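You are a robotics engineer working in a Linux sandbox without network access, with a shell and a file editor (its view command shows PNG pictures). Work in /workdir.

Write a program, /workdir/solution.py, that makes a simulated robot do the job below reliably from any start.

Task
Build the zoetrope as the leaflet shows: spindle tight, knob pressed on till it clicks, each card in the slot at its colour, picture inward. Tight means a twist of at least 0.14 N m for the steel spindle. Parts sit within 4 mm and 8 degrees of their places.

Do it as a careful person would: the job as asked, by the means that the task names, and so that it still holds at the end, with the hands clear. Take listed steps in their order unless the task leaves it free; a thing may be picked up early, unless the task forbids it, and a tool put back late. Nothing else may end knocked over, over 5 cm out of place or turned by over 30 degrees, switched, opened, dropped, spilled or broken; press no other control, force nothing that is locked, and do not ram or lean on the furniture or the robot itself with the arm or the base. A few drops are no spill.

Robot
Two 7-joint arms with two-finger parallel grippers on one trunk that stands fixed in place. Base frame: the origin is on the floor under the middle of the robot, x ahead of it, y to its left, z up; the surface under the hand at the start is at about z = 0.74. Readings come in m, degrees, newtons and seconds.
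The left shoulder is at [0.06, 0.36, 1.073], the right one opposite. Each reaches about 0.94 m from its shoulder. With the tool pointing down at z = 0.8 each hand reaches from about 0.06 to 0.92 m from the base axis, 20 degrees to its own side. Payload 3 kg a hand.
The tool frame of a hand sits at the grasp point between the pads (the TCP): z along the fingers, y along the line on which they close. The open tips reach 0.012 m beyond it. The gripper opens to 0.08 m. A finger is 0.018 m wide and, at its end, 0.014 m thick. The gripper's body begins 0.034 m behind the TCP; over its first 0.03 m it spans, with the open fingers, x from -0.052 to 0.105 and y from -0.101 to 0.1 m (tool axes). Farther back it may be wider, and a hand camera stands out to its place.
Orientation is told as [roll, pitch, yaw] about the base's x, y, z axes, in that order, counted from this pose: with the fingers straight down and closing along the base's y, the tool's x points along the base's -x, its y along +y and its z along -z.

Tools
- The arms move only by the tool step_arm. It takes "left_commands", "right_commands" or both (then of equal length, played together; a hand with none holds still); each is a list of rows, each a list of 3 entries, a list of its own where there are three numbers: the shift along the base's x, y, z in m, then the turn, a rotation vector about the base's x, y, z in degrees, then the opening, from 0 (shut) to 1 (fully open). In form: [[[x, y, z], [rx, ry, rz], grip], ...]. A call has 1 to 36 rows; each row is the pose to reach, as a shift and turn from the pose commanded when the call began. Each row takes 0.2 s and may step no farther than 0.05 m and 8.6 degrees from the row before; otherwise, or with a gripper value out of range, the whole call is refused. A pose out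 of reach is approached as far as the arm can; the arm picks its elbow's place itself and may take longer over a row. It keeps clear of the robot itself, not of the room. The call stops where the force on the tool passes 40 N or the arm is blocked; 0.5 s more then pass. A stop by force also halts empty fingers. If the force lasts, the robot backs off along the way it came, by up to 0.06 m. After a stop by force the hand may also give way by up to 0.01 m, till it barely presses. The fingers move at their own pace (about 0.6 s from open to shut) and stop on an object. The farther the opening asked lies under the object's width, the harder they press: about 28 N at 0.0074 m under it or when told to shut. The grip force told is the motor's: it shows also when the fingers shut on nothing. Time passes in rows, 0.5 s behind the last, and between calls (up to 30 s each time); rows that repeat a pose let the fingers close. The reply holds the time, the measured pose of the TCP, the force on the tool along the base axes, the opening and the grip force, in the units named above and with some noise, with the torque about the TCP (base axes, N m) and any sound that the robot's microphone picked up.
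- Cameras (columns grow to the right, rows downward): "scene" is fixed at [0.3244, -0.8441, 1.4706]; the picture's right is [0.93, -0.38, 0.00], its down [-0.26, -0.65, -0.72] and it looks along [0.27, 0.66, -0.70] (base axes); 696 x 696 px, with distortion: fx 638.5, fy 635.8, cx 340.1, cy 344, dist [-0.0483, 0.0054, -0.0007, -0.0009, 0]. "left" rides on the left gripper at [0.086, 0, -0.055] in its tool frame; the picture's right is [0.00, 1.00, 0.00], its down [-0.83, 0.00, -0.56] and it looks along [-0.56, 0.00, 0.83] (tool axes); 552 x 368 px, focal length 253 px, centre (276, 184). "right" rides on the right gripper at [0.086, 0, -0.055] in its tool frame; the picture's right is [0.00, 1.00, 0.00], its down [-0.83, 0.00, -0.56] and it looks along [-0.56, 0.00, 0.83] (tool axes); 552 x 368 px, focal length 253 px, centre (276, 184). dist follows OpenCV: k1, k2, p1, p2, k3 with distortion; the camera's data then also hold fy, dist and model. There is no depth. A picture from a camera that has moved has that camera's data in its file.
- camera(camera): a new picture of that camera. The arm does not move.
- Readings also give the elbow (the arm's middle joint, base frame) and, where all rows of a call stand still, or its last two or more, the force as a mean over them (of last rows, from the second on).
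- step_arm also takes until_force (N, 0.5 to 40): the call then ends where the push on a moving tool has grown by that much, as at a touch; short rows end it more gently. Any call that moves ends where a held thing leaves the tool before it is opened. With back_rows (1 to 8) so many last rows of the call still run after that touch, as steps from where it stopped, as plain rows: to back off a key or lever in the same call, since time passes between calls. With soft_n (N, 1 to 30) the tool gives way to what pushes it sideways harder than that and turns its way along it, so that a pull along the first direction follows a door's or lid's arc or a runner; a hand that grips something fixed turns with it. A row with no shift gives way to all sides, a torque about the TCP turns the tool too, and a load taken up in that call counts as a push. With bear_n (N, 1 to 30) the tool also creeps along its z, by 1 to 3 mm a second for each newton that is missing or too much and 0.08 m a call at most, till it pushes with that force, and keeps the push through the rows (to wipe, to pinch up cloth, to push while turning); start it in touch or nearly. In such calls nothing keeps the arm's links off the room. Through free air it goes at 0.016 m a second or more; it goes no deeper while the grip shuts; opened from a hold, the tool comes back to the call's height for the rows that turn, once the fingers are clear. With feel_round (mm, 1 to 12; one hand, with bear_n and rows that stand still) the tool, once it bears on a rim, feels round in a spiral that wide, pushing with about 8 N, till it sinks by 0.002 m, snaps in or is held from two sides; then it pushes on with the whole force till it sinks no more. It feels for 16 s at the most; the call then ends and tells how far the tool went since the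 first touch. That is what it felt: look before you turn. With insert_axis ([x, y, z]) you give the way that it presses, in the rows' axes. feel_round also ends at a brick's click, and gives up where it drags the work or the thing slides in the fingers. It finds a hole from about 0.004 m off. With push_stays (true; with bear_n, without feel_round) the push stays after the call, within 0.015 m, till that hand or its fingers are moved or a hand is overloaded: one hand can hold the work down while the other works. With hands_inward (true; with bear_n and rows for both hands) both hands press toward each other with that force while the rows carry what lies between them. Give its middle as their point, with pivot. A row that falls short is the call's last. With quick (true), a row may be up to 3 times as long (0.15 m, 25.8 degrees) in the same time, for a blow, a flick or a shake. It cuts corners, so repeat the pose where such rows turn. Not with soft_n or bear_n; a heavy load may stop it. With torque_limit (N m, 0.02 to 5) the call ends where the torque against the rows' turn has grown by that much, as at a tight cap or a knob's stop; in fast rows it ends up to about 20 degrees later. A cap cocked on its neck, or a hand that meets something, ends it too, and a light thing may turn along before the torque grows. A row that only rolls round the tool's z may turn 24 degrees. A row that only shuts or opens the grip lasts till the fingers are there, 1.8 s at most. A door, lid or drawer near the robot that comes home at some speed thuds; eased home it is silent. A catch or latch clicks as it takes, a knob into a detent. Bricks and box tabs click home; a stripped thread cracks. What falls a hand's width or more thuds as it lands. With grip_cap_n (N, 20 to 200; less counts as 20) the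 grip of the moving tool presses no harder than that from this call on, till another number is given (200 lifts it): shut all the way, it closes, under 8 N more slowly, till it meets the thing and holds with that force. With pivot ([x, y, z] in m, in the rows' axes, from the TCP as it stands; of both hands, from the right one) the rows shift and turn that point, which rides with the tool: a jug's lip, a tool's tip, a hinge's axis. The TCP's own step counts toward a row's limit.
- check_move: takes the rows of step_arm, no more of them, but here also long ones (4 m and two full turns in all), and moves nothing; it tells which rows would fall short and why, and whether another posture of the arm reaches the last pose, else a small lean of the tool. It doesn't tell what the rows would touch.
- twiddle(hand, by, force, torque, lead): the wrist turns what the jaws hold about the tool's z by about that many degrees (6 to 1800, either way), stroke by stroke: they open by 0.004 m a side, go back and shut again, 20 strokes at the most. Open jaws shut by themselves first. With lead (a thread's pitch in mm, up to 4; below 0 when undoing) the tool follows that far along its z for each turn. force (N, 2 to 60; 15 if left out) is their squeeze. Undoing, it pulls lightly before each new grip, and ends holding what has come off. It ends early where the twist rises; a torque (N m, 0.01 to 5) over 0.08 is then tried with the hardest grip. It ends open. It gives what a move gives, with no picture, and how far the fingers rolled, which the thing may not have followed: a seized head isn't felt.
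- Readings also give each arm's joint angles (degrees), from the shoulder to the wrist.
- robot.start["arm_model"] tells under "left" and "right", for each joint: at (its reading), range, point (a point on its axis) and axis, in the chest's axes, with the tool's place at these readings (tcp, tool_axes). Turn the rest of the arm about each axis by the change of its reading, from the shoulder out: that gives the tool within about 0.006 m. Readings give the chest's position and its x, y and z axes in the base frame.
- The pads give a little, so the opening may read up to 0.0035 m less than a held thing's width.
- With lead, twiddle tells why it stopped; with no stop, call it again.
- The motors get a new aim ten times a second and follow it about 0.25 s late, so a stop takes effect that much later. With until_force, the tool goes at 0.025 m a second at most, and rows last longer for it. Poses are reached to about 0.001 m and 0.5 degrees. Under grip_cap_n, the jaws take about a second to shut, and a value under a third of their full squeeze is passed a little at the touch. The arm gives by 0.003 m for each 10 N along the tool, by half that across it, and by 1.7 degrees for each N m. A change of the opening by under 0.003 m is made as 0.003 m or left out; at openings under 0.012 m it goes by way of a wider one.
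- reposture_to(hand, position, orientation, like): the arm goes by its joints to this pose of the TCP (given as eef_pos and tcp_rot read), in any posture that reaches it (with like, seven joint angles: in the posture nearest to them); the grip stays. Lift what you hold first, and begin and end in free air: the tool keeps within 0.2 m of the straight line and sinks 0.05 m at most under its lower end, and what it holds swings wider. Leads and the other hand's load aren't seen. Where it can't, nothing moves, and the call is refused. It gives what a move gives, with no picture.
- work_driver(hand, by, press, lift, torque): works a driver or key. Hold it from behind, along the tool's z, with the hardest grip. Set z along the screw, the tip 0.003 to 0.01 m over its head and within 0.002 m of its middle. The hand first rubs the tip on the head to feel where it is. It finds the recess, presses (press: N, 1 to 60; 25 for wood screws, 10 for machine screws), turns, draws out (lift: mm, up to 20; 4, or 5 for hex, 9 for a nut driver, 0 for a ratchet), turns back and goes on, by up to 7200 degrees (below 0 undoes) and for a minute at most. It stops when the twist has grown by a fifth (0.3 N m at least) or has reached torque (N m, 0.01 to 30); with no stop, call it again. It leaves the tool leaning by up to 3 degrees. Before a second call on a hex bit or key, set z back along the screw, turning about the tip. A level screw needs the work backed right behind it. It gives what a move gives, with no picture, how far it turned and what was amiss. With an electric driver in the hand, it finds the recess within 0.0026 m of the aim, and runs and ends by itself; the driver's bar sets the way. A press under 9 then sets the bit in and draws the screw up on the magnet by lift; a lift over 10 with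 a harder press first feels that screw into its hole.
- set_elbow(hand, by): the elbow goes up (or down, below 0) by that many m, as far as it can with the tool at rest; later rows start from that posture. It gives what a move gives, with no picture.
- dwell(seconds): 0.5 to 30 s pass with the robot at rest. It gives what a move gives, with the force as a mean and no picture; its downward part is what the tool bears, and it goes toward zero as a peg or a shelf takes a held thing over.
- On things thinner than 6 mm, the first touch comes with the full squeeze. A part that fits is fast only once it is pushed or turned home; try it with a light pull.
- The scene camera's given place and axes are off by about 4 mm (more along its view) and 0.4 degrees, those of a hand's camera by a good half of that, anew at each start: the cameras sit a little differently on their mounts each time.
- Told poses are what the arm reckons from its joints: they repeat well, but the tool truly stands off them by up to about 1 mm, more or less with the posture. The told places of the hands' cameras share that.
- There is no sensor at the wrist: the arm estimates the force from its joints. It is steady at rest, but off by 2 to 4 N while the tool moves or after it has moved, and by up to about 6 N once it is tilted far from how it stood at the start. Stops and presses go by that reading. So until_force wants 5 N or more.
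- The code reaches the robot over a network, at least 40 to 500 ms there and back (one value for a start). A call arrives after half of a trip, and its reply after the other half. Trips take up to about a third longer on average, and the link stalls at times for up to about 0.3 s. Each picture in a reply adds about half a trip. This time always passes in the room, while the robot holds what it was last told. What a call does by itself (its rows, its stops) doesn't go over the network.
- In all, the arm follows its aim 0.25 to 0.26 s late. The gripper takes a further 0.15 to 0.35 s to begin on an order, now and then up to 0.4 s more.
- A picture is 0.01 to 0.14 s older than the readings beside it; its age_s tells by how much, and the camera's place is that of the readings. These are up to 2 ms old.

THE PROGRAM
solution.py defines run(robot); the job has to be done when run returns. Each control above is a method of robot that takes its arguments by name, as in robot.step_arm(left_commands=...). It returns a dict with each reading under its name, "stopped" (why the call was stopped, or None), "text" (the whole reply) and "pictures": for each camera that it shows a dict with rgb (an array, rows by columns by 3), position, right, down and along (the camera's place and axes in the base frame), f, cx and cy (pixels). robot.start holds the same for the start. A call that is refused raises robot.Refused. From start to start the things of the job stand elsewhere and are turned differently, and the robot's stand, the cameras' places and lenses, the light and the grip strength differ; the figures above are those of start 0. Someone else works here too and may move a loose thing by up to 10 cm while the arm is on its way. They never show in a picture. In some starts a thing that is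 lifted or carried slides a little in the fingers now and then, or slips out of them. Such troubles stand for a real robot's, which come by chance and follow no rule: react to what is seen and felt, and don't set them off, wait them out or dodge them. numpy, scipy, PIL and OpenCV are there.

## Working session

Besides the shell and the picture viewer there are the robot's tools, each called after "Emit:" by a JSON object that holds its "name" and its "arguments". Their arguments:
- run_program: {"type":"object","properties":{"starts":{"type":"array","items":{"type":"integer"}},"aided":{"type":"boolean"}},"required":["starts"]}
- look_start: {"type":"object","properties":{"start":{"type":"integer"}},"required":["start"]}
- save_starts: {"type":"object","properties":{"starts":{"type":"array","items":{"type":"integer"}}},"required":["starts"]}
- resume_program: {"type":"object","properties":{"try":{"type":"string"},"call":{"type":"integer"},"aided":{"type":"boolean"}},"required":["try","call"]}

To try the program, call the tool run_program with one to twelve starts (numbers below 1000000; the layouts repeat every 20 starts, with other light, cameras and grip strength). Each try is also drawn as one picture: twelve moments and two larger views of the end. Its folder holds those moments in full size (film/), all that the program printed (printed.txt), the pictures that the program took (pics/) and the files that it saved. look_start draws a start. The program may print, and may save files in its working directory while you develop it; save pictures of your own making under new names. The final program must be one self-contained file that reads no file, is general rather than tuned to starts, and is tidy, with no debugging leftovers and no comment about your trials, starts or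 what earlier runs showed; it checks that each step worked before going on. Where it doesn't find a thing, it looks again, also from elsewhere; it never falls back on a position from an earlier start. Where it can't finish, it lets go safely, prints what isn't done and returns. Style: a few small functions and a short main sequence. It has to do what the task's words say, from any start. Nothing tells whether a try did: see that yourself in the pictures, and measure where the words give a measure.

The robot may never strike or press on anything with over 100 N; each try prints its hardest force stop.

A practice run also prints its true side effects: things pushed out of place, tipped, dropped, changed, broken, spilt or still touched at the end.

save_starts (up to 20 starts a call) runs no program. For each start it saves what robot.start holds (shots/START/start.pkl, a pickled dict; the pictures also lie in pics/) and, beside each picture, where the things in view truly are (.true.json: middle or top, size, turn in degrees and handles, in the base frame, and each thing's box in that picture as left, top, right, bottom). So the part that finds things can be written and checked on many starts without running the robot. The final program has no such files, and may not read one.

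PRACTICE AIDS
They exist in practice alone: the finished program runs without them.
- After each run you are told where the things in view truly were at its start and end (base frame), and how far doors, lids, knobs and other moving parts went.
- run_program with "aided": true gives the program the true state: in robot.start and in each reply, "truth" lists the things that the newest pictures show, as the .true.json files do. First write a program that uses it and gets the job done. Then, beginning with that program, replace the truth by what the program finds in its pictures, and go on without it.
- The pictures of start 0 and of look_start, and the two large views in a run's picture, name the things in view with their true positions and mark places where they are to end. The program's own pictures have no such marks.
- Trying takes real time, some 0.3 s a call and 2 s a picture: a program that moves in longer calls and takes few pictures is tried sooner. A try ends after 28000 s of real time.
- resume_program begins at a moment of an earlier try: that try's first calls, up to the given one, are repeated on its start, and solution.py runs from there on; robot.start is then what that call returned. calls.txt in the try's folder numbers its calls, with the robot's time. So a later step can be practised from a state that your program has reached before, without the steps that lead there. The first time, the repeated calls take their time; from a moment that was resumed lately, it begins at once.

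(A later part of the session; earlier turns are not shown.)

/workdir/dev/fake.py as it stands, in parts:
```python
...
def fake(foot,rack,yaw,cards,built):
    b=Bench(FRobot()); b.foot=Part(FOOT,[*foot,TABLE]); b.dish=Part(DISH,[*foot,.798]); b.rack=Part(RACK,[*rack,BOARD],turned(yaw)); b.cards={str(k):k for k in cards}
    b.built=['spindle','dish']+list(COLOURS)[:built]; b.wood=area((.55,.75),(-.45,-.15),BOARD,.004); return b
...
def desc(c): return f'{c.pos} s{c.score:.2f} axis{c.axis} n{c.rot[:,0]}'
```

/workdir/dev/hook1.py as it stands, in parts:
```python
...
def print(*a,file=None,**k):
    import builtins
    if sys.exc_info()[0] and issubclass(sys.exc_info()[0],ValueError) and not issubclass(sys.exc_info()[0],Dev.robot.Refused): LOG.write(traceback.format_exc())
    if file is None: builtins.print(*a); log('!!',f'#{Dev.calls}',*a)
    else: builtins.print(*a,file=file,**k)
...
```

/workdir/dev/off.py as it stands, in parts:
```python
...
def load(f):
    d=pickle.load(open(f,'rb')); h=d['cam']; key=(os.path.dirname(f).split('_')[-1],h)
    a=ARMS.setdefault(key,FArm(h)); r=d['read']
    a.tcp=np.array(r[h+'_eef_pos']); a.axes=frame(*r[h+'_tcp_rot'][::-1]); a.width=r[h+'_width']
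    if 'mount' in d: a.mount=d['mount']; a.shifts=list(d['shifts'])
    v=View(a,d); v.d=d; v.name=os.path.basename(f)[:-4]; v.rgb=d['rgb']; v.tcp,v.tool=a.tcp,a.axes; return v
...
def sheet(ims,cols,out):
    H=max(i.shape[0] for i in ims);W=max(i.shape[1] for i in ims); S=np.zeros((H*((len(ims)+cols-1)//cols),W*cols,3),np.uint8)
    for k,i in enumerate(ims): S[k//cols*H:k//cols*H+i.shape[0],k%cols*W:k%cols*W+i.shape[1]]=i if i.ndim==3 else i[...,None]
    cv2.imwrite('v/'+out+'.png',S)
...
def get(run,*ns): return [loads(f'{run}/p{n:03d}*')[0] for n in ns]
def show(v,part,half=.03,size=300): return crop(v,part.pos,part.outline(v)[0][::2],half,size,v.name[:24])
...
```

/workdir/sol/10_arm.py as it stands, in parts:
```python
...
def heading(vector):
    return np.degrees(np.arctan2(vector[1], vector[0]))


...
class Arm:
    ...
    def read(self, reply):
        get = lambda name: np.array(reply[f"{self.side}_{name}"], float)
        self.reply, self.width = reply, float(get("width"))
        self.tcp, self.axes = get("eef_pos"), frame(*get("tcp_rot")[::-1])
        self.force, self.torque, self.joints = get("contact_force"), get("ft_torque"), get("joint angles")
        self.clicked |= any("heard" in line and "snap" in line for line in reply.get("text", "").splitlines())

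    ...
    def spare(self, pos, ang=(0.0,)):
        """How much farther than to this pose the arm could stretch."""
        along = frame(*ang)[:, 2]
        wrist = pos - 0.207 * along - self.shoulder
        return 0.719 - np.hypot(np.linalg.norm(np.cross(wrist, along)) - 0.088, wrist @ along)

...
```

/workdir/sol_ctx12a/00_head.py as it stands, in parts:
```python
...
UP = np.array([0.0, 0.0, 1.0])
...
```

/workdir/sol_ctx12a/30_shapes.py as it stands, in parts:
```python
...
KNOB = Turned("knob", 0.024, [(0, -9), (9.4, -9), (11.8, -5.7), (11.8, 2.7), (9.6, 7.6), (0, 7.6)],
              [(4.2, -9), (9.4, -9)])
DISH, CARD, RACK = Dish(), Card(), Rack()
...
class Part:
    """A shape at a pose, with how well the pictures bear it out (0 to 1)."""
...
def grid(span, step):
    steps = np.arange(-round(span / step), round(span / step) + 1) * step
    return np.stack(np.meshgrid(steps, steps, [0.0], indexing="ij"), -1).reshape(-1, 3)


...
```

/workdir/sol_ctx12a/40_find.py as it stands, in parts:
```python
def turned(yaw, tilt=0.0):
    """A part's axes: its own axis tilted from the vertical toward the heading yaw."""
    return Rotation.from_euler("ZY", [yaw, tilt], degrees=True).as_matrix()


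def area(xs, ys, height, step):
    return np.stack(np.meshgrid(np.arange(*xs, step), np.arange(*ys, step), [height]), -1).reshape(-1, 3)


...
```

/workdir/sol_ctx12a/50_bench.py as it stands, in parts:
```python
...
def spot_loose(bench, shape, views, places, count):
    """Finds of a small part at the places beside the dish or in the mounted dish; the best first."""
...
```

Emit:
{"name": "run_program", "arguments": {"starts": [1033,1035,1038,1039,1041,1050], "aided": true}}

```text
start 1033: the program ran to its end; ended at 778 s after 459 calls; force stops 0; side effects: none; picture: runs/056_start1033/film.png
truly, at the start (base frame, m): zoetrope foot middle [0.596, 0.009, 0.757], turned 24.0 degrees; brass bearing ring middle [0.752, -0.396, 0.763], turned -40.0 degrees; red zoetrope card middle [0.511, 0.369, 0.788], turned -94.0 degrees; orange zoetrope card middle [0.568, 0.221, 0.788], turned -94.0 degrees; yellow zoetrope card middle [0.704, 0.284, 0.788], turned -94.0 degrees; green zoetrope card middle [0.577, 0.364, 0.788], turned -94.0 degrees; teal zoetrope card middle [0.634, 0.216, 0.788], turned -94.0 degrees; blue zoetrope card middle [0.507, 0.297, 0.788], turned -94.0 degrees; purple zoetrope card middle [0.643, 0.36, 0.788], turned -94.0 degrees; pink zoetrope card middle [0.7, 0.212, 0.788], turned -94.0 degrees; brown zoetrope card middle [0.573, 0.293, 0.788], turned -94.0 degrees; grey zoetrope card middle [0.709, 0.356, 0.788], turned -94.0 degrees; white zoetrope card middle [0.502, 0.225, 0.788], turned -94.0 degrees; black zoetrope card middle [0.638, 0.288, 0.788], turned -94.0 degrees; slotted zoetrope dish middle [0.662, -0.281, 0.773], turned 165.0 degrees; steel spindle middle [0.532, -0.286, 0.786], turned -106.0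 degrees
truly, at the end (base frame, m): zoetrope foot middle [0.597, 0.009, 0.757], turned 24.0 degrees; red zoetrope card middle [0.617, 0.085, 0.845], turned -15.0 degrees; orange zoetrope card middle [0.655, 0.067, 0.845], turned -45.0 degrees; yellow zoetrope card middle [0.677, 0.03, 0.845], turned -75.0 degrees; green zoetrope card middle [0.677, -0.012, 0.845], turned -105.0 degrees; teal zoetrope card middle [0.655, -0.049, 0.845], turned -135.0 degrees; blue zoetrope card middle [0.619, -0.071, 0.845], turned -165.0 degrees; purple zoetrope card middle [0.576, -0.071, 0.845], turned 165.0 degrees; pink zoetrope card middle [0.544, -0.045, 0.845], turned 135.0 degrees; brown zoetrope card middle [0.518, -0.012, 0.845], turned 105.0 degrees; grey zoetrope card middle [0.518, 0.03, 0.845], turned 75.0 degrees; white zoetrope card middle [0.539, 0.067, 0.845], turned 45.0 degrees; black zoetrope card middle [0.577, 0.084, 0.845], turned 15.0 degrees; slotted zoetrope dish middle [0.597, 0.009, 0.813], turned -15.0 degrees; spindle knob middle [0.597, 0.009, 0.838], turned 69.0 degrees; zoetrope parts board middle [0.621, -0.385, 0.749], turned -106.0 degrees
The zoetrope is built.

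start 1035: the program ran to its end; ended at 1573 s after 720 calls; force stops 0; side effects: none; picture: runs/056_start1035/film.png
truly, at the start (base frame, m): zoetrope foot middle [0.698, -0.007, 0.757], turned -137.0 degrees; brass bearing ring middle [0.45, -0.472, 0.745], turned -159.0 degrees; red zoetrope card middle [0.537, 0.422, 0.788], turned -84.0 degrees; orange zoetrope card middle [0.617, 0.285, 0.788], turned -84.0 degrees; yellow zoetrope card middle [0.741, 0.37, 0.788], turned -84.0 degrees; green zoetrope card middle [0.603, 0.429, 0.788], turned -84.0 degrees; teal zoetrope card middle [0.682, 0.292, 0.788], turned -84.0 degrees; blue zoetrope card middle [0.544, 0.35, 0.788], turned -84.0 degrees; purple zoetrope card middle [0.669, 0.435, 0.788], turned -84.0 degrees; pink zoetrope card middle [0.748, 0.298, 0.788], turned -84.0 degrees; brown zoetrope card middle [0.61, 0.357, 0.788], turned -84.0 degrees; grey zoetrope card middle [0.734, 0.441, 0.788], turned -84.0 degrees; white zoetrope card middle [0.551, 0.279, 0.788], turned -84.0 degrees; black zoetrope card middle [0.676, 0.363, 0.788], turned -84.0 degrees; slotted zoetrope dish middle [0.665, -0.289, 0.773], turned 75.0 degrees; steel spindle middle [0.489, -0.253, 0.786], turned -89.0 degrees
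truly, at the end (base frame, m): zoetrope foot middle [0.638, 0.012, 0.757], turned -139.0 degrees; red zoetrope card middle [0.661, 0.091, 0.845], turned -16.0 degrees; orange zoetrope card middle [0.697, 0.069, 0.845], turned -46.0 degrees; yellow zoetrope card middle [0.718, 0.032, 0.845], turned -76.0 degrees; green zoetrope card middle [0.718, -0.01, 0.845], turned -106.0 degrees; teal zoetrope card middle [0.696, -0.047, 0.845], turned -136.0 degrees; blue zoetrope card middle [0.658, -0.065, 0.845], turned -166.0 degrees; purple zoetrope card middle [0.617, -0.068, 0.845], turned 164.0 degrees; pink zoetrope card middle [0.584, -0.042, 0.845], turned 134.0 degrees; brown zoetrope card middle [0.565, -0.007, 0.845], turned 104.0 degrees; grey zoetrope card middle [0.564, 0.032, 0.845], turned 74.0 degrees; white zoetrope card middle [0.581, 0.07, 0.845], turned 44.0 degrees; black zoetrope card middle [0.62, 0.088, 0.845], turned 15.0 degrees; slotted zoetrope dish middle [0.639, 0.012, 0.813], turned -16.0 degrees; spindle knob middle [0.638, 0.012, 0.838], turned -134.0 degrees; zoetrope parts board middle [0.602, -0.322, 0.749], turned -89.0 degrees
pink: the card does not go in
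grey: the left arm stopped in row 11 (left hand): the held thing left the tool; the commanded pose is now the measured one
grey: the grey card is not in its slot
grey: the fingers missed the card
grey: the grey card is not in its slot
The zoetrope is built.

start 1038: the program ran to its end; ended at 1331 s after 763 calls; force stops 0; side effects: none; picture: runs/056_start1038/film.png
truly, at the start (base frame, m): zoetrope foot middle [0.793, -0.006, 0.757], turned -127.0 degrees; brass bearing ring middle [0.63, -0.166, 0.763], turned 93.0 degrees; red zoetrope card middle [0.62, 0.454, 0.788], turned -96.0 degrees; orange zoetrope card middle [0.671, 0.304, 0.788], turned -96.0 degrees; yellow zoetrope card middle [0.81, 0.362, 0.788], turned -96.0 degrees; green zoetrope card middle [0.686, 0.447, 0.788], turned -96.0 degrees; teal zoetrope card middle [0.737, 0.297, 0.788], turned -96.0 degrees; blue zoetrope card middle [0.613, 0.382, 0.788], turned -96.0 degrees; purple zoetrope card middle [0.751, 0.44, 0.788], turned -96.0 degrees; pink zoetrope card middle [0.802, 0.29, 0.788], turned -96.0 degrees; brown zoetrope card middle [0.678, 0.375, 0.788], turned -96.0 degrees; grey zoetrope card middle [0.817, 0.434, 0.788], turned -96.0 degrees; white zoetrope card middle [0.605, 0.311, 0.788], turned -96.0 degrees; black zoetrope card middle [0.744, 0.369, 0.788], turned -96.0 degrees; slotted zoetrope dish middle [0.777, -0.334, 0.773], turned -119.0 degrees; steel spindle middle [0.581, -0.212, 0.786], turned -97.0 degrees
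truly, at the end (base frame, m): zoetrope foot middle [0.643, 0.012, 0.757], turned -131.0 degrees; brass bearing ring middle [0.644, 0.013, 0.793], turned 125.0 degrees; red zoetrope card middle [0.62, 0.454, 0.788], turned -96.0 degrees; orange zoetrope card middle [0.671, 0.304, 0.788], turned -96.0 degrees; yellow zoetrope card middle [0.81, 0.362, 0.788], turned -96.0 degrees; green zoetrope card middle [0.686, 0.447, 0.788], turned -96.0 degrees; teal zoetrope card middle [0.737, 0.297, 0.788], turned -96.0 degrees; blue zoetrope card middle [0.613, 0.382, 0.788], turned -96.0 degrees; purple zoetrope card middle [0.751, 0.44, 0.788], turned -96.0 degrees; pink zoetrope card middle [0.802, 0.29, 0.788], turned -96.0 degrees; brown zoetrope card middle [0.678, 0.375, 0.788], turned -96.0 degrees; grey zoetrope card middle [0.817, 0.434, 0.788], turned -96.0 degrees; white zoetrope card middle [0.605, 0.311, 0.788], turned -96.0 degrees; black zoetrope card middle [0.744, 0.369, 0.788], turned -96.0 degrees; slotted zoetrope dish middle [0.644, 0.013, 0.813], turned 15.0 degrees; steel spindle middle [0.643, 0.012, 0.802], turned 66.0 degrees
knob: the right arm stopped in row 13 (right hand): the held thing left the tool; the commanded pose is now the measured one
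knob: the knob is not in its place
knob: the knob is not to be found
knob: the knob is not in its place
knob: the knob is not to be found
knob: the knob is not in its place
knob: the knob is not to be found
knob: the knob is not in its place
knob: the knob is not to be found
knob: the knob is not in its place
knob: the knob is not to be found
knob: the knob is not in its place
Not done: knob, click, red, orange, yellow, green, teal, blue, purple, pink, brown, grey, white, black

start 1039: the program ran to its end; ended at 819 s after 456 calls; force stops 0; side effects: none; picture: runs/056_start1039/film.png
truly, at the start (base frame, m): zoetrope foot middle [0.586, 0.007, 0.757], turned 94.0 degrees; red zoetrope card middle [0.546, 0.4, 0.788], turned -91.0 degrees; orange zoetrope card middle [0.61, 0.255, 0.788], turned -91.0 degrees; yellow zoetrope card middle [0.743, 0.325, 0.788], turned -91.0 degrees; green zoetrope card middle [0.612, 0.399, 0.788], turned -91.0 degrees; teal zoetrope card middle [0.676, 0.254, 0.788], turned -91.0 degrees; blue zoetrope card middle [0.545, 0.328, 0.788], turned -91.0 degrees; purple zoetrope card middle [0.678, 0.398, 0.788], turned -91.0 degrees; pink zoetrope card middle [0.742, 0.253, 0.788], turned -91.0 degrees; brown zoetrope card middle [0.611, 0.327, 0.788], turned -91.0 degrees; grey zoetrope card middle [0.744, 0.397, 0.788], turned -91.0 degrees; white zoetrope card middle [0.544, 0.256, 0.788], turned -91.0 degrees; black zoetrope card middle [0.677, 0.326, 0.788], turned -91.0 degrees; slotted zoetrope dish middle [0.668, -0.173, 0.773], turned -2.0 degrees; spindle knob middle [0.662, -0.416, 0.749], turned -7.0 degrees; zoetrope parts board middle [0.631, -0.261, 0.749], turned -76.0 degrees
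truly, at the end (base frame, m): zoetrope foot middle [0.587, 0.007, 0.757], turned 94.0 degrees; red zoetrope card middle [0.608, 0.087, 0.845], turned -15.0 degrees; orange zoetrope card middle [0.645, 0.066, 0.845], turned -45.0 degrees; yellow zoetrope card middle [0.66, 0.027, 0.845], turned -75.0 degrees; green zoetrope card middle [0.667, -0.013, 0.845], turned -105.0 degrees; teal zoetrope card middle [0.646, -0.05, 0.845], turned -135.0 degrees; blue zoetrope card middle [0.609, -0.072, 0.845], turned -165.0 degrees; purple zoetrope card middle [0.567, -0.073, 0.845], turned 165.0 degrees; pink zoetrope card middle [0.53, -0.052, 0.845], turned 135.0 degrees; brown zoetrope card middle [0.514, -0.013, 0.845], turned 105.0 degrees; grey zoetrope card middle [0.508, 0.027, 0.845], turned 75.0 degrees; white zoetrope card middle [0.532, 0.061, 0.845], turned 45.0 degrees; black zoetrope card middle [0.567, 0.082, 0.845], turned 15.0 degrees; slotted zoetrope dish middle [0.587, 0.007, 0.813], turned -15.0 degrees; spindle knob middle [0.587, 0.007, 0.838], turned -161.0 degrees; zoetrope card board middle [0.651, 0.327, 0.749], turned -91.0 degrees
The zoetrope is built.

start 1041: the program ran to its end; ended at 1383 s after 705 calls; force stops 0; side effects: none; picture: runs/056_start1041/film.png
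truly, at the start (base frame, m): zoetrope foot middle [0.659, -0.01, 0.757], turned -41.0 degrees; brass bearing ring middle [0.525, -0.258, 0.763], turned -75.0 degrees; red zoetrope card middle [0.516, 0.434, 0.788], turned -89.0 degrees; orange zoetrope card middle [0.585, 0.291, 0.788], turned -89.0 degrees; yellow zoetrope card middle [0.715, 0.366, 0.788], turned -89.0 degrees; green zoetrope card middle [0.582, 0.435, 0.788], turned -89.0 degrees; teal zoetrope card middle [0.651, 0.293, 0.788], turned -89.0 degrees; blue zoetrope card middle [0.517, 0.362, 0.788], turned -89.0 degrees; purple zoetrope card middle [0.648, 0.437, 0.788], turned -89.0 degrees; pink zoetrope card middle [0.717, 0.294, 0.788], turned -89.0 degrees; brown zoetrope card middle [0.583, 0.363, 0.788], turned -89.0 degrees; grey zoetrope card middle [0.714, 0.438, 0.788], turned -89.0 degrees; white zoetrope card middle [0.519, 0.29, 0.788], turned -89.0 degrees; black zoetrope card middle [0.649, 0.365, 0.788], turned -89.0 degrees; slotted zoetrope dish middle [0.657, -0.335, 0.773], turned 0.0 degrees; steel spindle middle [0.526, -0.148, 0.751], turned -24.0 degrees
truly, at the end (base frame, m): zoetrope foot middle [0.66, -0.011, 0.757], turned -42.0 degrees; red zoetrope card middle [0.682, 0.068, 0.845], turned -15.0 degrees; orange zoetrope card middle [0.714, 0.043, 0.845], turned -45.0 degrees; yellow zoetrope card middle [0.734, 0.009, 0.845], turned -75.0 degrees; green zoetrope card middle [0.74, -0.032, 0.845], turned -105.0 degrees; teal zoetrope card middle [0.718, -0.069, 0.845], turned -135.0 degrees; blue zoetrope card middle [0.682, -0.09, 0.845], turned -165.0 degrees; purple zoetrope card middle [0.639, -0.09, 0.845], turned 165.0 degrees; pink zoetrope card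 middle [0.602, -0.069, 0.845], turned 135.0 degrees; brown zoetrope card middle [0.581, -0.032, 0.845], turned 105.0 degrees; grey zoetrope card middle [0.586, 0.009, 0.845], turned 75.0 degrees; white zoetrope card middle [0.605, 0.044, 0.845], turned 45.0 degrees; black zoetrope card middle [0.64, 0.066, 0.845], turned 15.0 degrees; slotted zoetrope dish middle [0.66, -0.011, 0.813], turned -15.0 degrees; spindle knob middle [0.66, -0.011, 0.838], turned -55.0 degrees; zoetrope card board middle [0.624, 0.364, 0.749], turned -89.0 degrees
spindle: the left arm stopped (left hand): the held thing left the tool; the commanded pose is now the measured one
spindle: the spindle is not in its place
blue: the left arm stopped in row 12 (left hand): the held thing left the tool; the commanded pose is now the measured one
blue: the blue card is not in its slot
The zoetrope is built.

start 1050: the program ran to its end; ended at 988 s after 511 calls; force stops 0; side effects: none; picture: runs/056_start1050/film.png
truly, at the start (base frame, m): zoetrope foot middle [0.726, 0.037, 0.757], turned 54.0 degrees; brass bearing ring middle [0.487, -0.411, 0.752], turned -90.0 degrees; red zoetrope card middle [0.602, 0.404, 0.788], turned -91.0 degrees; orange zoetrope card middle [0.665, 0.259, 0.788], turned -91.0 degrees; yellow zoetrope card middle [0.798, 0.328, 0.788], turned -91.0 degrees; green zoetrope card middle [0.668, 0.403, 0.788], turned -91.0 degrees; teal zoetrope card middle [0.731, 0.257, 0.788], turned -91.0 degrees; blue zoetrope card middle [0.6, 0.332, 0.788], turned -91.0 degrees; purple zoetrope card middle [0.734, 0.401, 0.788], turned -91.0 degrees; pink zoetrope card middle [0.797, 0.256, 0.788], turned -91.0 degrees; brown zoetrope card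 middle [0.666, 0.331, 0.788], turned -91.0 degrees; grey zoetrope card middle [0.8, 0.399, 0.788], turned -91.0 degrees; white zoetrope card middle [0.599, 0.26, 0.788], turned -91.0 degrees; black zoetrope card middle [0.732, 0.329, 0.788], turned -91.0 degrees; slotted zoetrope dish middle [0.662, -0.259, 0.773], turned 89.0 degrees; steel spindle middle [0.532, -0.292, 0.786], turned -89.0 degrees
truly, at the end (base frame, m): zoetrope foot middle [0.658, 0.03, 0.757], turned 53.0 degrees; red zoetrope card middle [0.677, 0.103, 0.845], turned -15.0 degrees; orange zoetrope card middle [0.715, 0.088, 0.845], turned -45.0 degrees; yellow zoetrope card middle [0.737, 0.052, 0.845], turned -75.0 degrees; green zoetrope card middle [0.737, 0.009, 0.845], turned -105.0 degrees; teal zoetrope card middle [0.712, -0.023, 0.845], turned -135.0 degrees; blue zoetrope card middle [0.68, -0.05, 0.845], turned -165.0 degrees; purple zoetrope card middle [0.637, -0.05, 0.845], turned 165.0 degrees; pink zoetrope card middle [0.6, -0.029, 0.845], turned 135.0 degrees; brown zoetrope card middle [0.585, 0.009, 0.845], turned 105.0 degrees; grey zoetrope card middle [0.584, 0.048, 0.845], turned 75.0 degrees; white zoetrope card middle [0.603, 0.082, 0.845], turned 45.0 degrees; black zoetrope card middle [0.637, 0.104, 0.845], turned 16.0 degrees; slotted zoetrope dish middle [0.658, 0.029, 0.813], turned -15.0 degrees; spindle knob middle [0.658, 0.03, 0.838], turned 106.0 degrees; zoetrope parts board middle [0.645, -0.36, 0.749], turned -89.0 degrees
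knob: the knob is no longer where it was
knob: the knob is not in its place
teal: the card does not go in
The zoetrope is built.
```

```bash
cd /workdir && grep -n "== knob" -A75 runs/056_start1038/log.txt | cut -c1-260
```

```text
59:== knob #218 t403.6 real518
60-   #223 p53 inspect knob [ 0.609 -0.44   0.749] s0.70
61-   #228 p54 shut_on knob [ 0.6083 -0.4403  0.749 ] s0.74 w0.0227 ang[-75.  -0.   0.] held[ 0.5  0.  11.3]
62-   #229 p55 regard 0 -> knob [ 0.6083 -0.4403  0.749 ] s0.00 0.66 d [0. 0. 0.] pitch -179.9
63-      text 231 ['heard: thud'] thud
64-      STOP 231 stopped in row 13 (right hand): the held thing left the tool; the commanded pose is now the measured one
65-!! #231 knob: the right arm stopped in row 13 (right hand): the held thing left the tool; the commanded pose is now the measured one
66-!! #237 knob: the knob is not in its place
67-   #241 p60 inspect knob [ 0.7106 -0.3639  0.7691] s0.01
68-   #245 p62 inspect knob [ 0.7152 -0.3646  0.7692] s0.01
69-      swing 249 r [ 0.46 -0.45  1.03] [-12 -21   0 147   0  54 -28] go
70-   #259 p68 survey_parts foot [0.6441 0.0134 0.74  ] s0.00 err[1.1 1.4 0. ] tilt0
71-      dish [0.6446 0.0135 0.798 ] s0.77 err[0.6 0.5 0. ] tilt0
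72-      knob [0.6279 0.0636 0.816 ] s0.33 [0.25, 0.16, 0.09, 0.08, 0.05, 0.03]
73-   #263 p70 inspect knob [ 0.654  -0.0392  0.8151] s0.27
74-   #267 p72 inspect knob [ 0.6538 -0.0391  0.8151] s0.28
75-   #271 p74 inspect knob [0.6296 0.0686 0.812 ] s0.25
76-   #275 p76 inspect knob [ 0.6562 -0.0415  0.8152] s0.25
77-   #293 p85 survey_parts foot [0.6441 0.0134 0.74  ] s0.00 err[1.1 1.4 0. ] tilt0
78-      dish [0.6445 0.0132 0.798 ] s0.79 err[0.5 0.2 0. ] tilt0
79-      knob [0.6289 0.0635 0.8164] s0.27 [0.26, 0.18, 0.15, 0.1, 0.07, 0.03, 0.01]
80-   #297 p87 inspect knob [ 0.654  -0.0391  0.815 ] s0.27
81-   #301 p89 inspect knob [ 0.6538 -0.0393  0.815 ] s0.26
82-   #305 p91 inspect knob [0.6298 0.0682 0.812 ] s0.25
83-   #309 p93 inspect knob [ 0.6555 -0.0417  0.8154] s0.25
84-   #313 p95 inspect knob [ 0.7802 -0.5267  0.7515] s0.15
85-   #317 p97 inspect knob [ 0.7797 -0.5272  0.7525] s0.14
86-      swing 325 r [ 0.66 -0.37  1.03] [ -3  11   2 110   0  58 -45] go
87-   #337 p106 survey_parts foot [0.6441 0.0134 0.74  ] s0.00 err[1.1 1.4 0. ] tilt0
88-      dish [0.6445 0.0131 0.798 ] s0.81 err[0.5 0.1 0. ] tilt0
89-      knob [0.6282 0.0651 0.8151] s0.31 [0.29, 0.18, 0.15, 0.15, 0.09, 0.03, 0.02]
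90-!! #337 knob: the knob is not to be found
91-!! #343 knob: the knob is not in its place
92-   #347 p111 inspect knob [ 0.6538 -0.0393  0.8153] s0.26
93-   #351 p113 inspect knob [ 0.6539 -0.039   0.815 ] s0.26
94-   #363 p119 survey_parts foot [0.6434 0.013  0.74  ] s0.00 err[0.4 1.  0. ] tilt0
95-      dish [0.6447 0.0135 0.798 ] s0.78 err[0.7 0.5 0. ] tilt0
96-      knob [0.6276 0.0626 0.8164] s0.32 [0.25, 0.16, 0.15, 0.07, 0.05, 0.03]
97-   #367 p121 inspect knob [ 0.6539 -0.0392  0.8148] s0.28
98-   #371 p123 inspect knob [ 0.654  -0.0395  0.8149] s0.28
99-   #375 p125 inspect knob [ 0.6562 -0.0417  0.8151] s0.25
100-   #379 p127 inspect knob [ 0.6558 -0.0416  0.8155] s0.24
101-      swing 397 r [0.48 0.03 1.03] [ 51   7  -8 116   1  57  12] go
102-   #399 p136 survey_parts foot [0.6434 0.013  0.74  ] s0.00 err[0.4 1.  0. ] tilt0
103-      dish [0.6448 0.0132 0.798 ] s0.79 err[0.8 0.2 0. ] tilt0
104-      knob [0.6294 0.0637 0.8163] s0.27 [0.25, 0.18, 0.16, 0.15, 0.03, 0.03]
105-   #403 p138 inspect knob [ 0.6542 -0.039   0.8148] s0.27
106-   #407 p140 inspect knob [ 0.6542 -0.0391  0.8148] s0.26
107-   #411 p142 inspect knob [0.6297 0.0687 0.812 ] s0.25
108-   #415 p144 inspect knob [0.6299 0.0688 0.812 ] s0.24
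109-   #419 p146 inspect knob [ 0.7802 -0.5269  0.7516] s0.15
110-   #423 p148 inspect knob [ 0.7802 -0.5269  0.7518] s0.15
111-   #441 p157 survey_parts foot [0.6434 0.013  0.74  ] s0.00 err[0.4 1.  0. ] tilt0
112-      dish [0.6445 0.0131 0.798 ] s0.81 err[0.5 0.1 0. ] tilt0
113-      knob [0.6303 0.0687 0.812 ] s0.30 [0.28, 0.17, 0.14, 0.14, 0.08, 0.02]
114-!! #441 knob: the knob is not to be found
115-!! #447 knob: the knob is not in its place
116-   #451 p162 inspect knob [ 0.6542 -0.0387  0.8151] s0.26
117-   #455 p164 inspect knob [ 0.654  -0.0387  0.815 ] s0.27
118-   #467 p170 survey_parts foot [0.6433 0.0131 0.74  ] s0.00 err[0.3 1.1 0. ] tilt0
119-      dish [0.6446 0.0134 0.798 ] s0.78 err[0.6 0.4 0. ] tilt0
120-      knob [0.6281 0.0632 0.8161] s0.32 [0.25, 0.16, 0.15, 0.08, 0.04, 0.03]
121-   #471 p172 inspect knob [ 0.6541 -0.0395  0.8148] s0.28
122-   #475 p174 inspect knob [ 0.6536 -0.0391  0.8153] s0.27
123-   #479 p176 inspect knob [ 0.657  -0.0413  0.8142] s0.24
124-   #483 p178 inspect knob [ 0.6559 -0.0417  0.815 ] s0.25
125-   #501 p187 survey_parts foot [0.6433 0.0131 0.74  ] s0.00 err[0.3 1.1 0. ] tilt0
126-      dish [0.6448 0.0131 0.798 ] s0.79 err[0.8 0.1 0. ] tilt0
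127-      knob [ 0.6553 -0.0429  0.8162] s0.28 [0.28, 0.18, 0.16, 0.16, 0.1, 0.03, 0.03]
128-   #505 p189 inspect knob [0.6296 0.0684 0.812 ] s0.25
129-   #509 p191 inspect knob [ 0.6558 -0.0416  0.8156] s0.25
130-   #513 p193 inspect knob [ 0.654  -0.0391  0.8151] s0.27
131-   #517 p195 inspect knob [ 0.6542 -0.0394  0.815 ] s0.26
132-   #521 p197 inspect knob [ 0.7802 -0.5267  0.7516] s0.14
133-   #525 p199 inspect knob [ 0.7799 -0.5264  0.7517] s0.15
134-      swing 533 r [ 0.66 -0.37  1.03] [ -2  11   2 110   0  58 -46] go
```

View /workdir/runs/056_start1038/film.png

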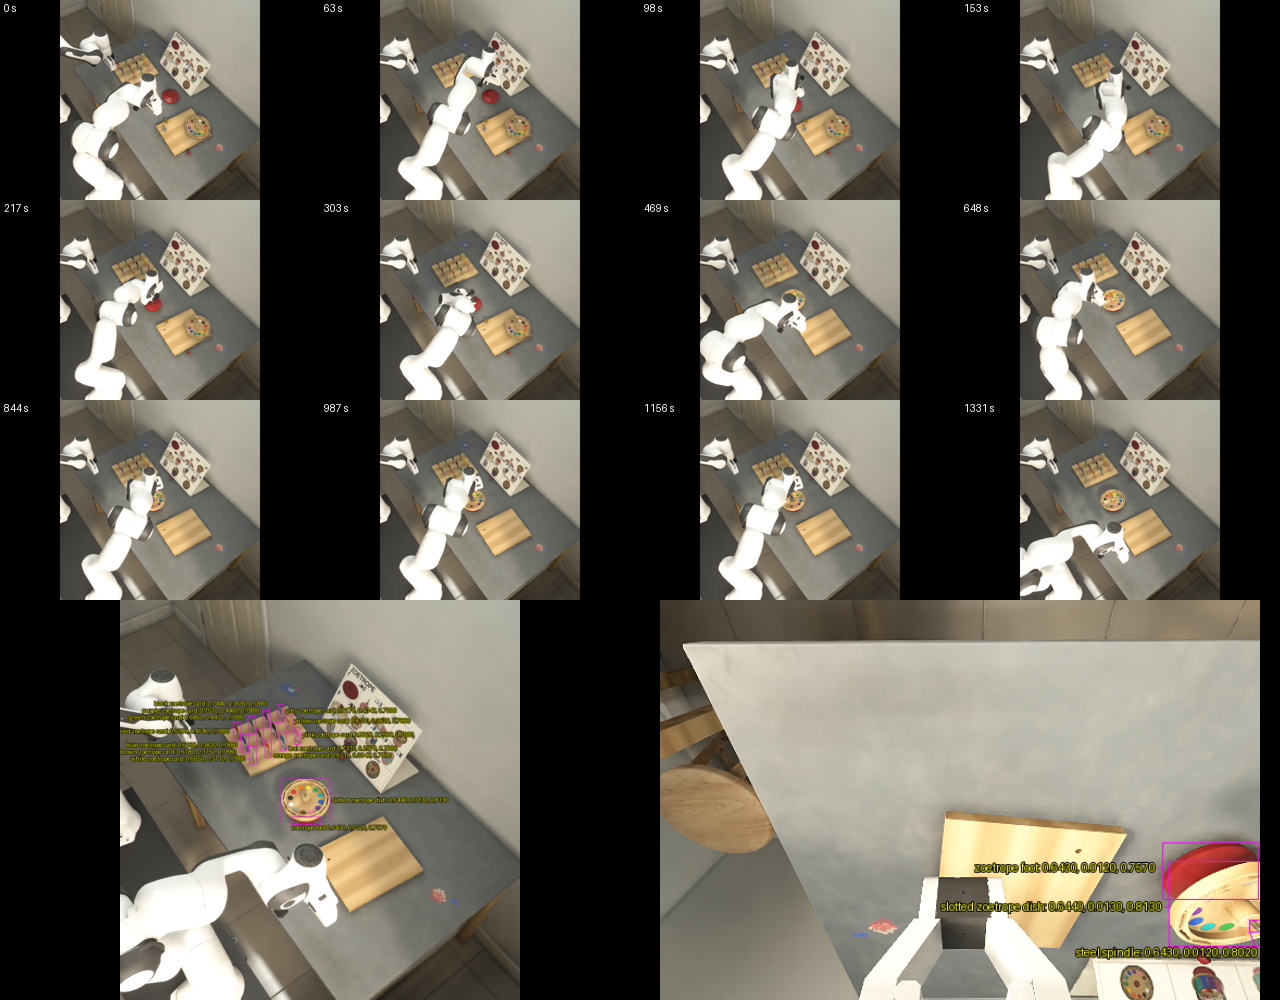

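```bash
cd /workdir && python - <<'E'
import glob,pickle,numpy as np
for f in sorted(glob.glob('runs/056_start1038/p*.pkl'))[52:]:
    d=pickle.load(open(f,'rb'))
    k=[t for t in d['truth'] or [] if 'knob' in t['name']]
    if k: print(f[-30:],d['call'],k[0]['centre'],k[0]['tilt'], k[0].get('box'))
E
sed -n 228,236p runs/056_start1038/calls.txt | cut -c1-400; ls runs/056_start1038/film; cat runs/056_start1038/*.json 2>/dev/null | head -30
```

```text
228 423.5 s step_arm
229 423.6 s camera
230 425.5 s step_arm
231 428.5 s step_arm
232 431.3 s step_arm
233 431.4 s camera
234 434.4 s step_arm
235 434.4 s camera
236 437.4 s step_arm
00_0s.png
01_63s.png
02_98s.png
03_153s.png
04_217s.png
05_303s.png
06_469s.png
07_648s.png
08_844s.png
09_987s.png
10_1156s.png
11_1331s.png
```

```bash
cd /workdir && python - <<'E'
import glob,pickle,numpy as np,cv2
fs=sorted(glob.glob('runs/056_start1038/p*.pkl'))
for f in fs[50:70]:
    d=pickle.load(open(f,'rb'))
    print(f[-30:],d['call'],np.round(d['position'],2),[t['name'].split()[-1] for t in d['truth'] or [] if 'card' not in t['name']])
ims=[]
for f in fs[55:56]+fs[56:59]+fs[63:69]+fs[77:79]:
    d=pickle.load(open(f,'rb')); im=np.ascontiguousarray(d['rgb'][:,:,::-1]); cv2.putText(im,f[-30:],(5,15),0,.5,(0,0,255),1); ims.append(im)
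cv2.imwrite('v/a.png',np.vstack([np.hstack(ims[i:i+3]) for i in range(0,12,3)]))
E
```

```text
tart1038/p050_right_regard.pkl 208 [ 0.7  -0.05  0.94] ['foot', 'ring', 'dish', 'spindle']
1038/p051_right_looks_over.pkl 218 [ 0.7  -0.05  0.96] ['foot', 'ring', 'dish', 'spindle']
art1038/p052_right_inspect.pkl 221 [ 0.51 -0.35  0.9 ] ['foot', 'ring', 'dish', 'spindle']
art1038/p053_right_inspect.pkl 223 [ 0.49 -0.5   0.9 ] ['foot', 'ring', 'dish', 'spindle']
_start1038/p054_right_pick.pkl 225 [ 0.59 -0.36  0.86] ['foot', 'ring', 'dish', 'spindle']
tart1038/p055_right_regard.pkl 229 [ 0.59 -0.36  0.82] ['foot', 'ring', 'dish', 'spindle']
1038/p056_right_looks_over.pkl 233 [0.59 0.08 0.98] ['foot', 'ring', 'dish', 'spindle']
1038/p057_right_looks_over.pkl 235 [ 0.56 -0.    0.98] ['foot', 'ring', 'dish', 'spindle']
1038/p058_right_looks_over.pkl 237 [ 0.62 -0.07  0.98] ['foot', 'ring', 'dish', 'spindle']
art1038/p059_right_inspect.pkl 239 [ 0.51 -0.35  0.9 ] ['foot', 'ring', 'dish', 'spindle']
art1038/p060_right_inspect.pkl 241 [ 0.49 -0.5   0.9 ] ['foot', 'ring', 'dish', 'spindle']
art1038/p061_right_inspect.pkl 243 [ 0.51 -0.35  0.9 ] ['foot', 'ring', 'dish', 'spindle']
art1038/p062_right_inspect.pkl 245 [ 0.49 -0.5   0.9 ] ['foot', 'ring', 'dish', 'spindle']
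start1038/p063_right_sweep.pkl 247 [ 0.38 -0.47  1.04] ['foot', 'ring', 'dish', 'spindle']
start1038/p064_right_sweep.pkl 251 [ 0.56 -0.47  1.04] ['foot', 'ring', 'dish', 'spindle']
start1038/p065_right_sweep.pkl 253 [ 0.56 -0.25  1.04] ['foot', 'ring', 'dish', 'spindle']
start1038/p066_right_sweep.pkl 255 [ 0.38 -0.25  1.04] ['foot', 'ring', 'dish', 'spindle']
start1038/p067_right_sweep.pkl 257 [ 0.38 -0.03  1.04] ['foot', 'ring', 'dish', 'spindle']
start1038/p068_right_sweep.pkl 259 [ 0.56 -0.03  1.04] ['foot', 'ring', 'dish', 'spindle']
art1038/p069_right_inspect.pkl 261 [0.5  0.06 0.95] ['foot', 'ring', 'dish', 'spindle']
```

View /workdir/v/a.png

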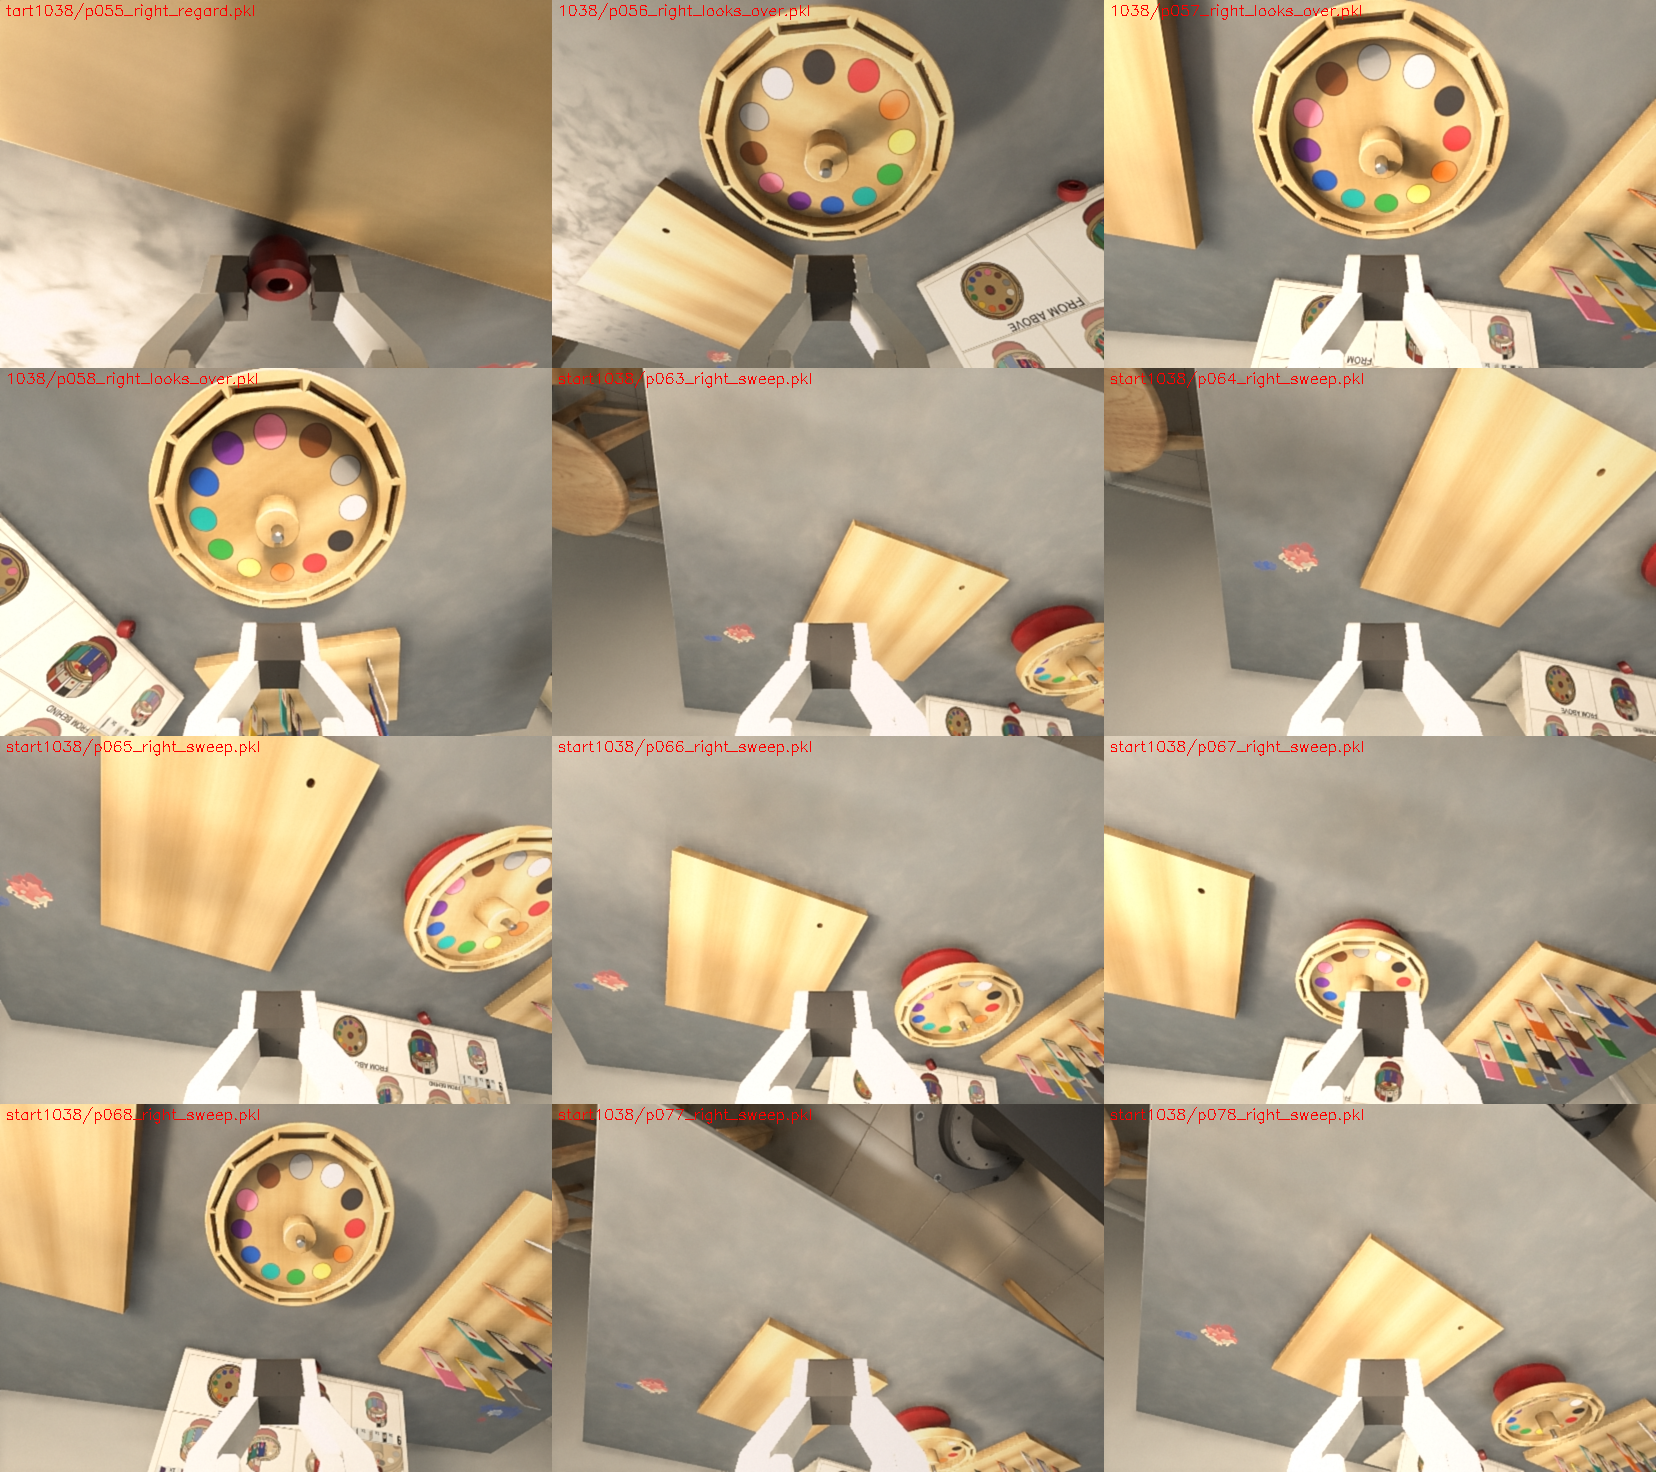

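```bash
cd /workdir && cat dev/off.py | head -60; cat dev/fake.py | head -40
```

```text
# offline helpers: exec the solution parts, load pickles as Views
import sys,glob,pickle,os,time,numpy as np,cv2
os.chdir('/workdir')
for _f in sorted(glob.glob('sol/*.py')): exec(compile(open(_f).read(),_f,'exec'))
np.set_printoptions(precision=4,suppress=True,linewidth=200)
class FArm:
    def __init__(s,side): s.side=side; s.shifts=[]; s.mount=np.zeros(6)
ARMS={}
def load(f):
    d=pickle.load(open(f,'rb')); h=d['cam']; key=(os.path.dirname(f).split('_')[-1],h)
    a=ARMS.setdefault(key,FArm(h)); r=d['read']
    a.tcp=np.array(r[h+'_eef_pos']); a.axes=frame(*r[h+'_tcp_rot'][::-1]); a.width=r[h+'_width']
    if 'mount' in d: a.mount=d['mount']; a.shifts=list(d['shifts'])
    v=View(a,d); v.d=d; v.name=os.path.basename(f)[:-4]; v.rgb=d['rgb']; v.tcp,v.tool=a.tcp,a.axes; return v
def loads(pat):
    vs=[load(f) for f in sorted(glob.glob('runs/'+pat+'.pkl'))]
    for v in vs: v.mount=None
    return vs
def truth(vs,n):
    for v in vs[::-1]:
        for t in v.d['truth'] or []:
            if t['name'].endswith(n) or t['name'].startswith(n+' '): return t
def crop(v,P,pts=None,half=.03,size=300,txt=''):
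    c=v.project(np.array(P)); h=half*v.focal/np.linalg.norm(np.array(P)-v.eye); s=size/(2*h)
    M=np.array([[s,0,size/2-s*c[0]],[0,s,size/2-s*c[1]]]); im=cv2.warpAffine(np.ascontiguousarray(v.rgb[...,::-1]),M,(size,size),flags=cv2.INTER_CUBIC)
    if pts is not None:
        for q in v.project(pts): cv2.circle(im,tuple(np.int32(np.round((M@[*q,1])*16)).tolist()),16,(0,255,0),-1,cv2.LINE_AA,4)
    cv2.putText(im,txt or v.name,(3,12),0,.4,(0,255,255),1); return im
def sheet(ims,cols,out):
    H=max(i.shape[0] for i in ims);W=max(i.shape[1] for i in ims); S=np.zeros((H*((len(ims)+cols-1)//cols),W*cols,3),np.uint8)
    for k,i in enumerate(ims): S[k//cols*H:k//cols*H+i.shape[0],k%cols*W:k%cols*W+i.shape[1]]=i if i.ndim==3 else i[...,None]
    cv2.imwrite('v/'+out+'.png',S)
def cal(s,h):
    vs=loads(f'018_start{s}/p*{h}_cal')
    if vs: fit(Part(FOOT,np.r_[truth(vs,'foot')['centre'][:2],.74]),vs,[.01,.01,0,0,0,0],calibrate=vs[0].arm,reaches=(10,6,4,3,2,2))
SH={s.name:s for s in (FOOT,SPINDLE,RING,KNOB,DISH,CARD)}
def held(v):
    n,p,r=v.d['held']; return Part(SH[n],v.tcp+v.tool@p,v.tool@r)
def get(run,*ns): return [loads(f'{run}/p{n:03d}*')[0] for n in ns]
def show(v,part,half=.03,size=300): return crop(v,part.pos,part.outline(v)[0][::2],half,size,v.name[:24])
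import json
def png(f,width=0.0,arm=None):
    d=json.load(open(f[:-4]+'.json')); d['rgb']=cv2.imread(f)[...,::-1].copy()
    for k in ('position','right','down','along'): d[k]=np.array(d[k],float)
    a=arm or FArm('left'); cam=np.array([d['right'],d['down'],d['along']]).T
    loc=np.array([[0,1,0],[-SIGHT[2],0,SIGHT[0]],SIGHT]).T
    a.axes=cam@loc.T; a.tcp=d['position']-a.axes@CAMERA; a.width=width
    v=View(a,d); v.rgb=d['rgb']; v.name=os.path.basename(f)[:-4]; v.tcp,v.tool=a.tcp,a.axes; return v
exec(open('dev/off.py').read())
class FRobot:
    start={f'{s}_{k}':v for s,y in (('left',.38),('right',-.38)) for k,v in dict(eef_pos=[.38,y,.99],tcp_rot=[0,0,0],width=.08,contact_force=[0,0,0],ft_torque=[0,0,0]).items()}
    start.update({'left_joint angles':[0]*7,'right_joint angles':[0]*7})
def fake(foot,rack,yaw,cards,built):
    b=Bench(FRobot()); b.foot=Part(FOOT,[*foot,TABLE]); b.dish=Part(DISH,[*foot,.798]); b.rack=Part(RACK,[*rack,BOARD],turned(yaw)); b.cards={str(k):k for k in cards}
    b.built=['spindle','dish']+list(COLOURS)[:built]; b.wood=area((.55,.75),(-.45,-.15),BOARD,.004); return b
def pv(run,*ns,arm=None):
    a=arm or FArm('left'); return [png(glob.glob(f'runs/{run}/pics/{n:03d}_*.png')[0],arm=a) for n in ns]
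def desc(c): return f'{c.pos} s{c.score:.2f} axis{c.axis} n{c.rot[:,0]}'
```

```bash
cd /workdir && cat > dev/t_far.py <<'E'
exec(open('dev/fake.py').read())
R='056_start1038'
b=fake([.644,.013],[.71,.37],-6,range(12),0); b.dish=Part(DISH,[.6446,.0135,.798],turned(15))
for ns in (range(63,69),range(77,86),range(98,107)):
    vs=get(R,*ns); t=time.time()
    places=area((.39,.95),(-.62,.2),.76,.002)
    fs=spot_loose(b,KNOB,vs,places,6); print([v.name for v in vs][-1],time.time()-t)
    for f in fs[:4]: print('  ',desc(f))
vs=get(R,56,57,58); f=spot_loose(b,KNOB,vs,np.r_[.88,.06,.765]+grid(.12,.002),3)[0]; print(desc(f))
sheet([show(v,f) for v in vs+get(R,64,65,66)],3,'a')
for a in b.arms:
    print(a.side,[round(a.spare(f.pos+.006*UP,(heading(a.shoulder-f.pos),p)),3) for p in (0,25,35,44,55,65)])
E
python dev/t_far.py
```

```text
p068_right_sweep 3.0570645332336426
   [0.8997 0.1275 0.7535] s0.63 axis[-0.8487  0.5288  0.0089] n[-0.1121 -0.1635 -0.9801]
   [0.8995 0.1273 0.7536] s0.52 axis[-0.8545  0.5194  0.0008] n[-0.1769 -0.2895 -0.9407]
   [0.6279 0.0635 0.8161] s0.33 axis[0.5493 0.6848 0.4788] n[ 0.3437  0.3372 -0.8765]
   [0.9385 0.1363 0.767 ] s0.27 axis[0. 0. 1.] n[1. 0. 0.]
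p085_right_sweep 2.4440267086029053
   [0.9026 0.1321 0.752 ] s0.51 axis[-0.8796  0.4757 -0.0036] n[ 0.07    0.122  -0.9901]
   [0.9017 0.1305 0.7527] s0.34 axis[-0.8804  0.4742  0.0024] n[-0.0572 -0.1011 -0.9932]
   [0.629  0.0636 0.8166] s0.27 axis[0.1388 0.9615 0.2372] n[ 0.0358  0.2345 -0.9715]
   [ 0.6552 -0.0425  0.816 ] s0.26 axis[ 0.9526 -0.0369  0.3021] n[ 0.3043  0.1135 -0.9458]
p106_right_sweep 3.3209667205810547
   [0.8987 0.1263 0.7539] s0.73 axis[-0.8561  0.5167 -0.0129] n[-0.0959 -0.1833 -0.9784]
   [0.8819 0.1202 0.7684] s0.40 axis[-0.9955 -0.082   0.0483] n[-0.0574  0.1127 -0.992 ]
   [0.6292 0.065  0.8151] s0.30 axis[0.0341 0.9891 0.1429] n[ 0.0563  0.1409 -0.9884]
   [ 0.6579 -0.0416  0.8145] s0.28 axis[ 0.9681 -0.2481 -0.0358] n[-0.0381 -0.0042 -0.9993]
[0.8964 0.1249 0.7546] s0.72 axis[-0.8485  0.5293 -0.0006] n[-0.0448 -0.0729 -0.9963]
left [np.float64(-0.069), np.float64(-0.001), np.float64(0.014), np.float64(0.02), np.float64(0.018), np.float64(0.007)]
right [np.float64(-0.166), np.float64(-0.097), np.float64(-0.081), np.float64(-0.073), np.float64(-0.074), np.float64(-0.083)]
```

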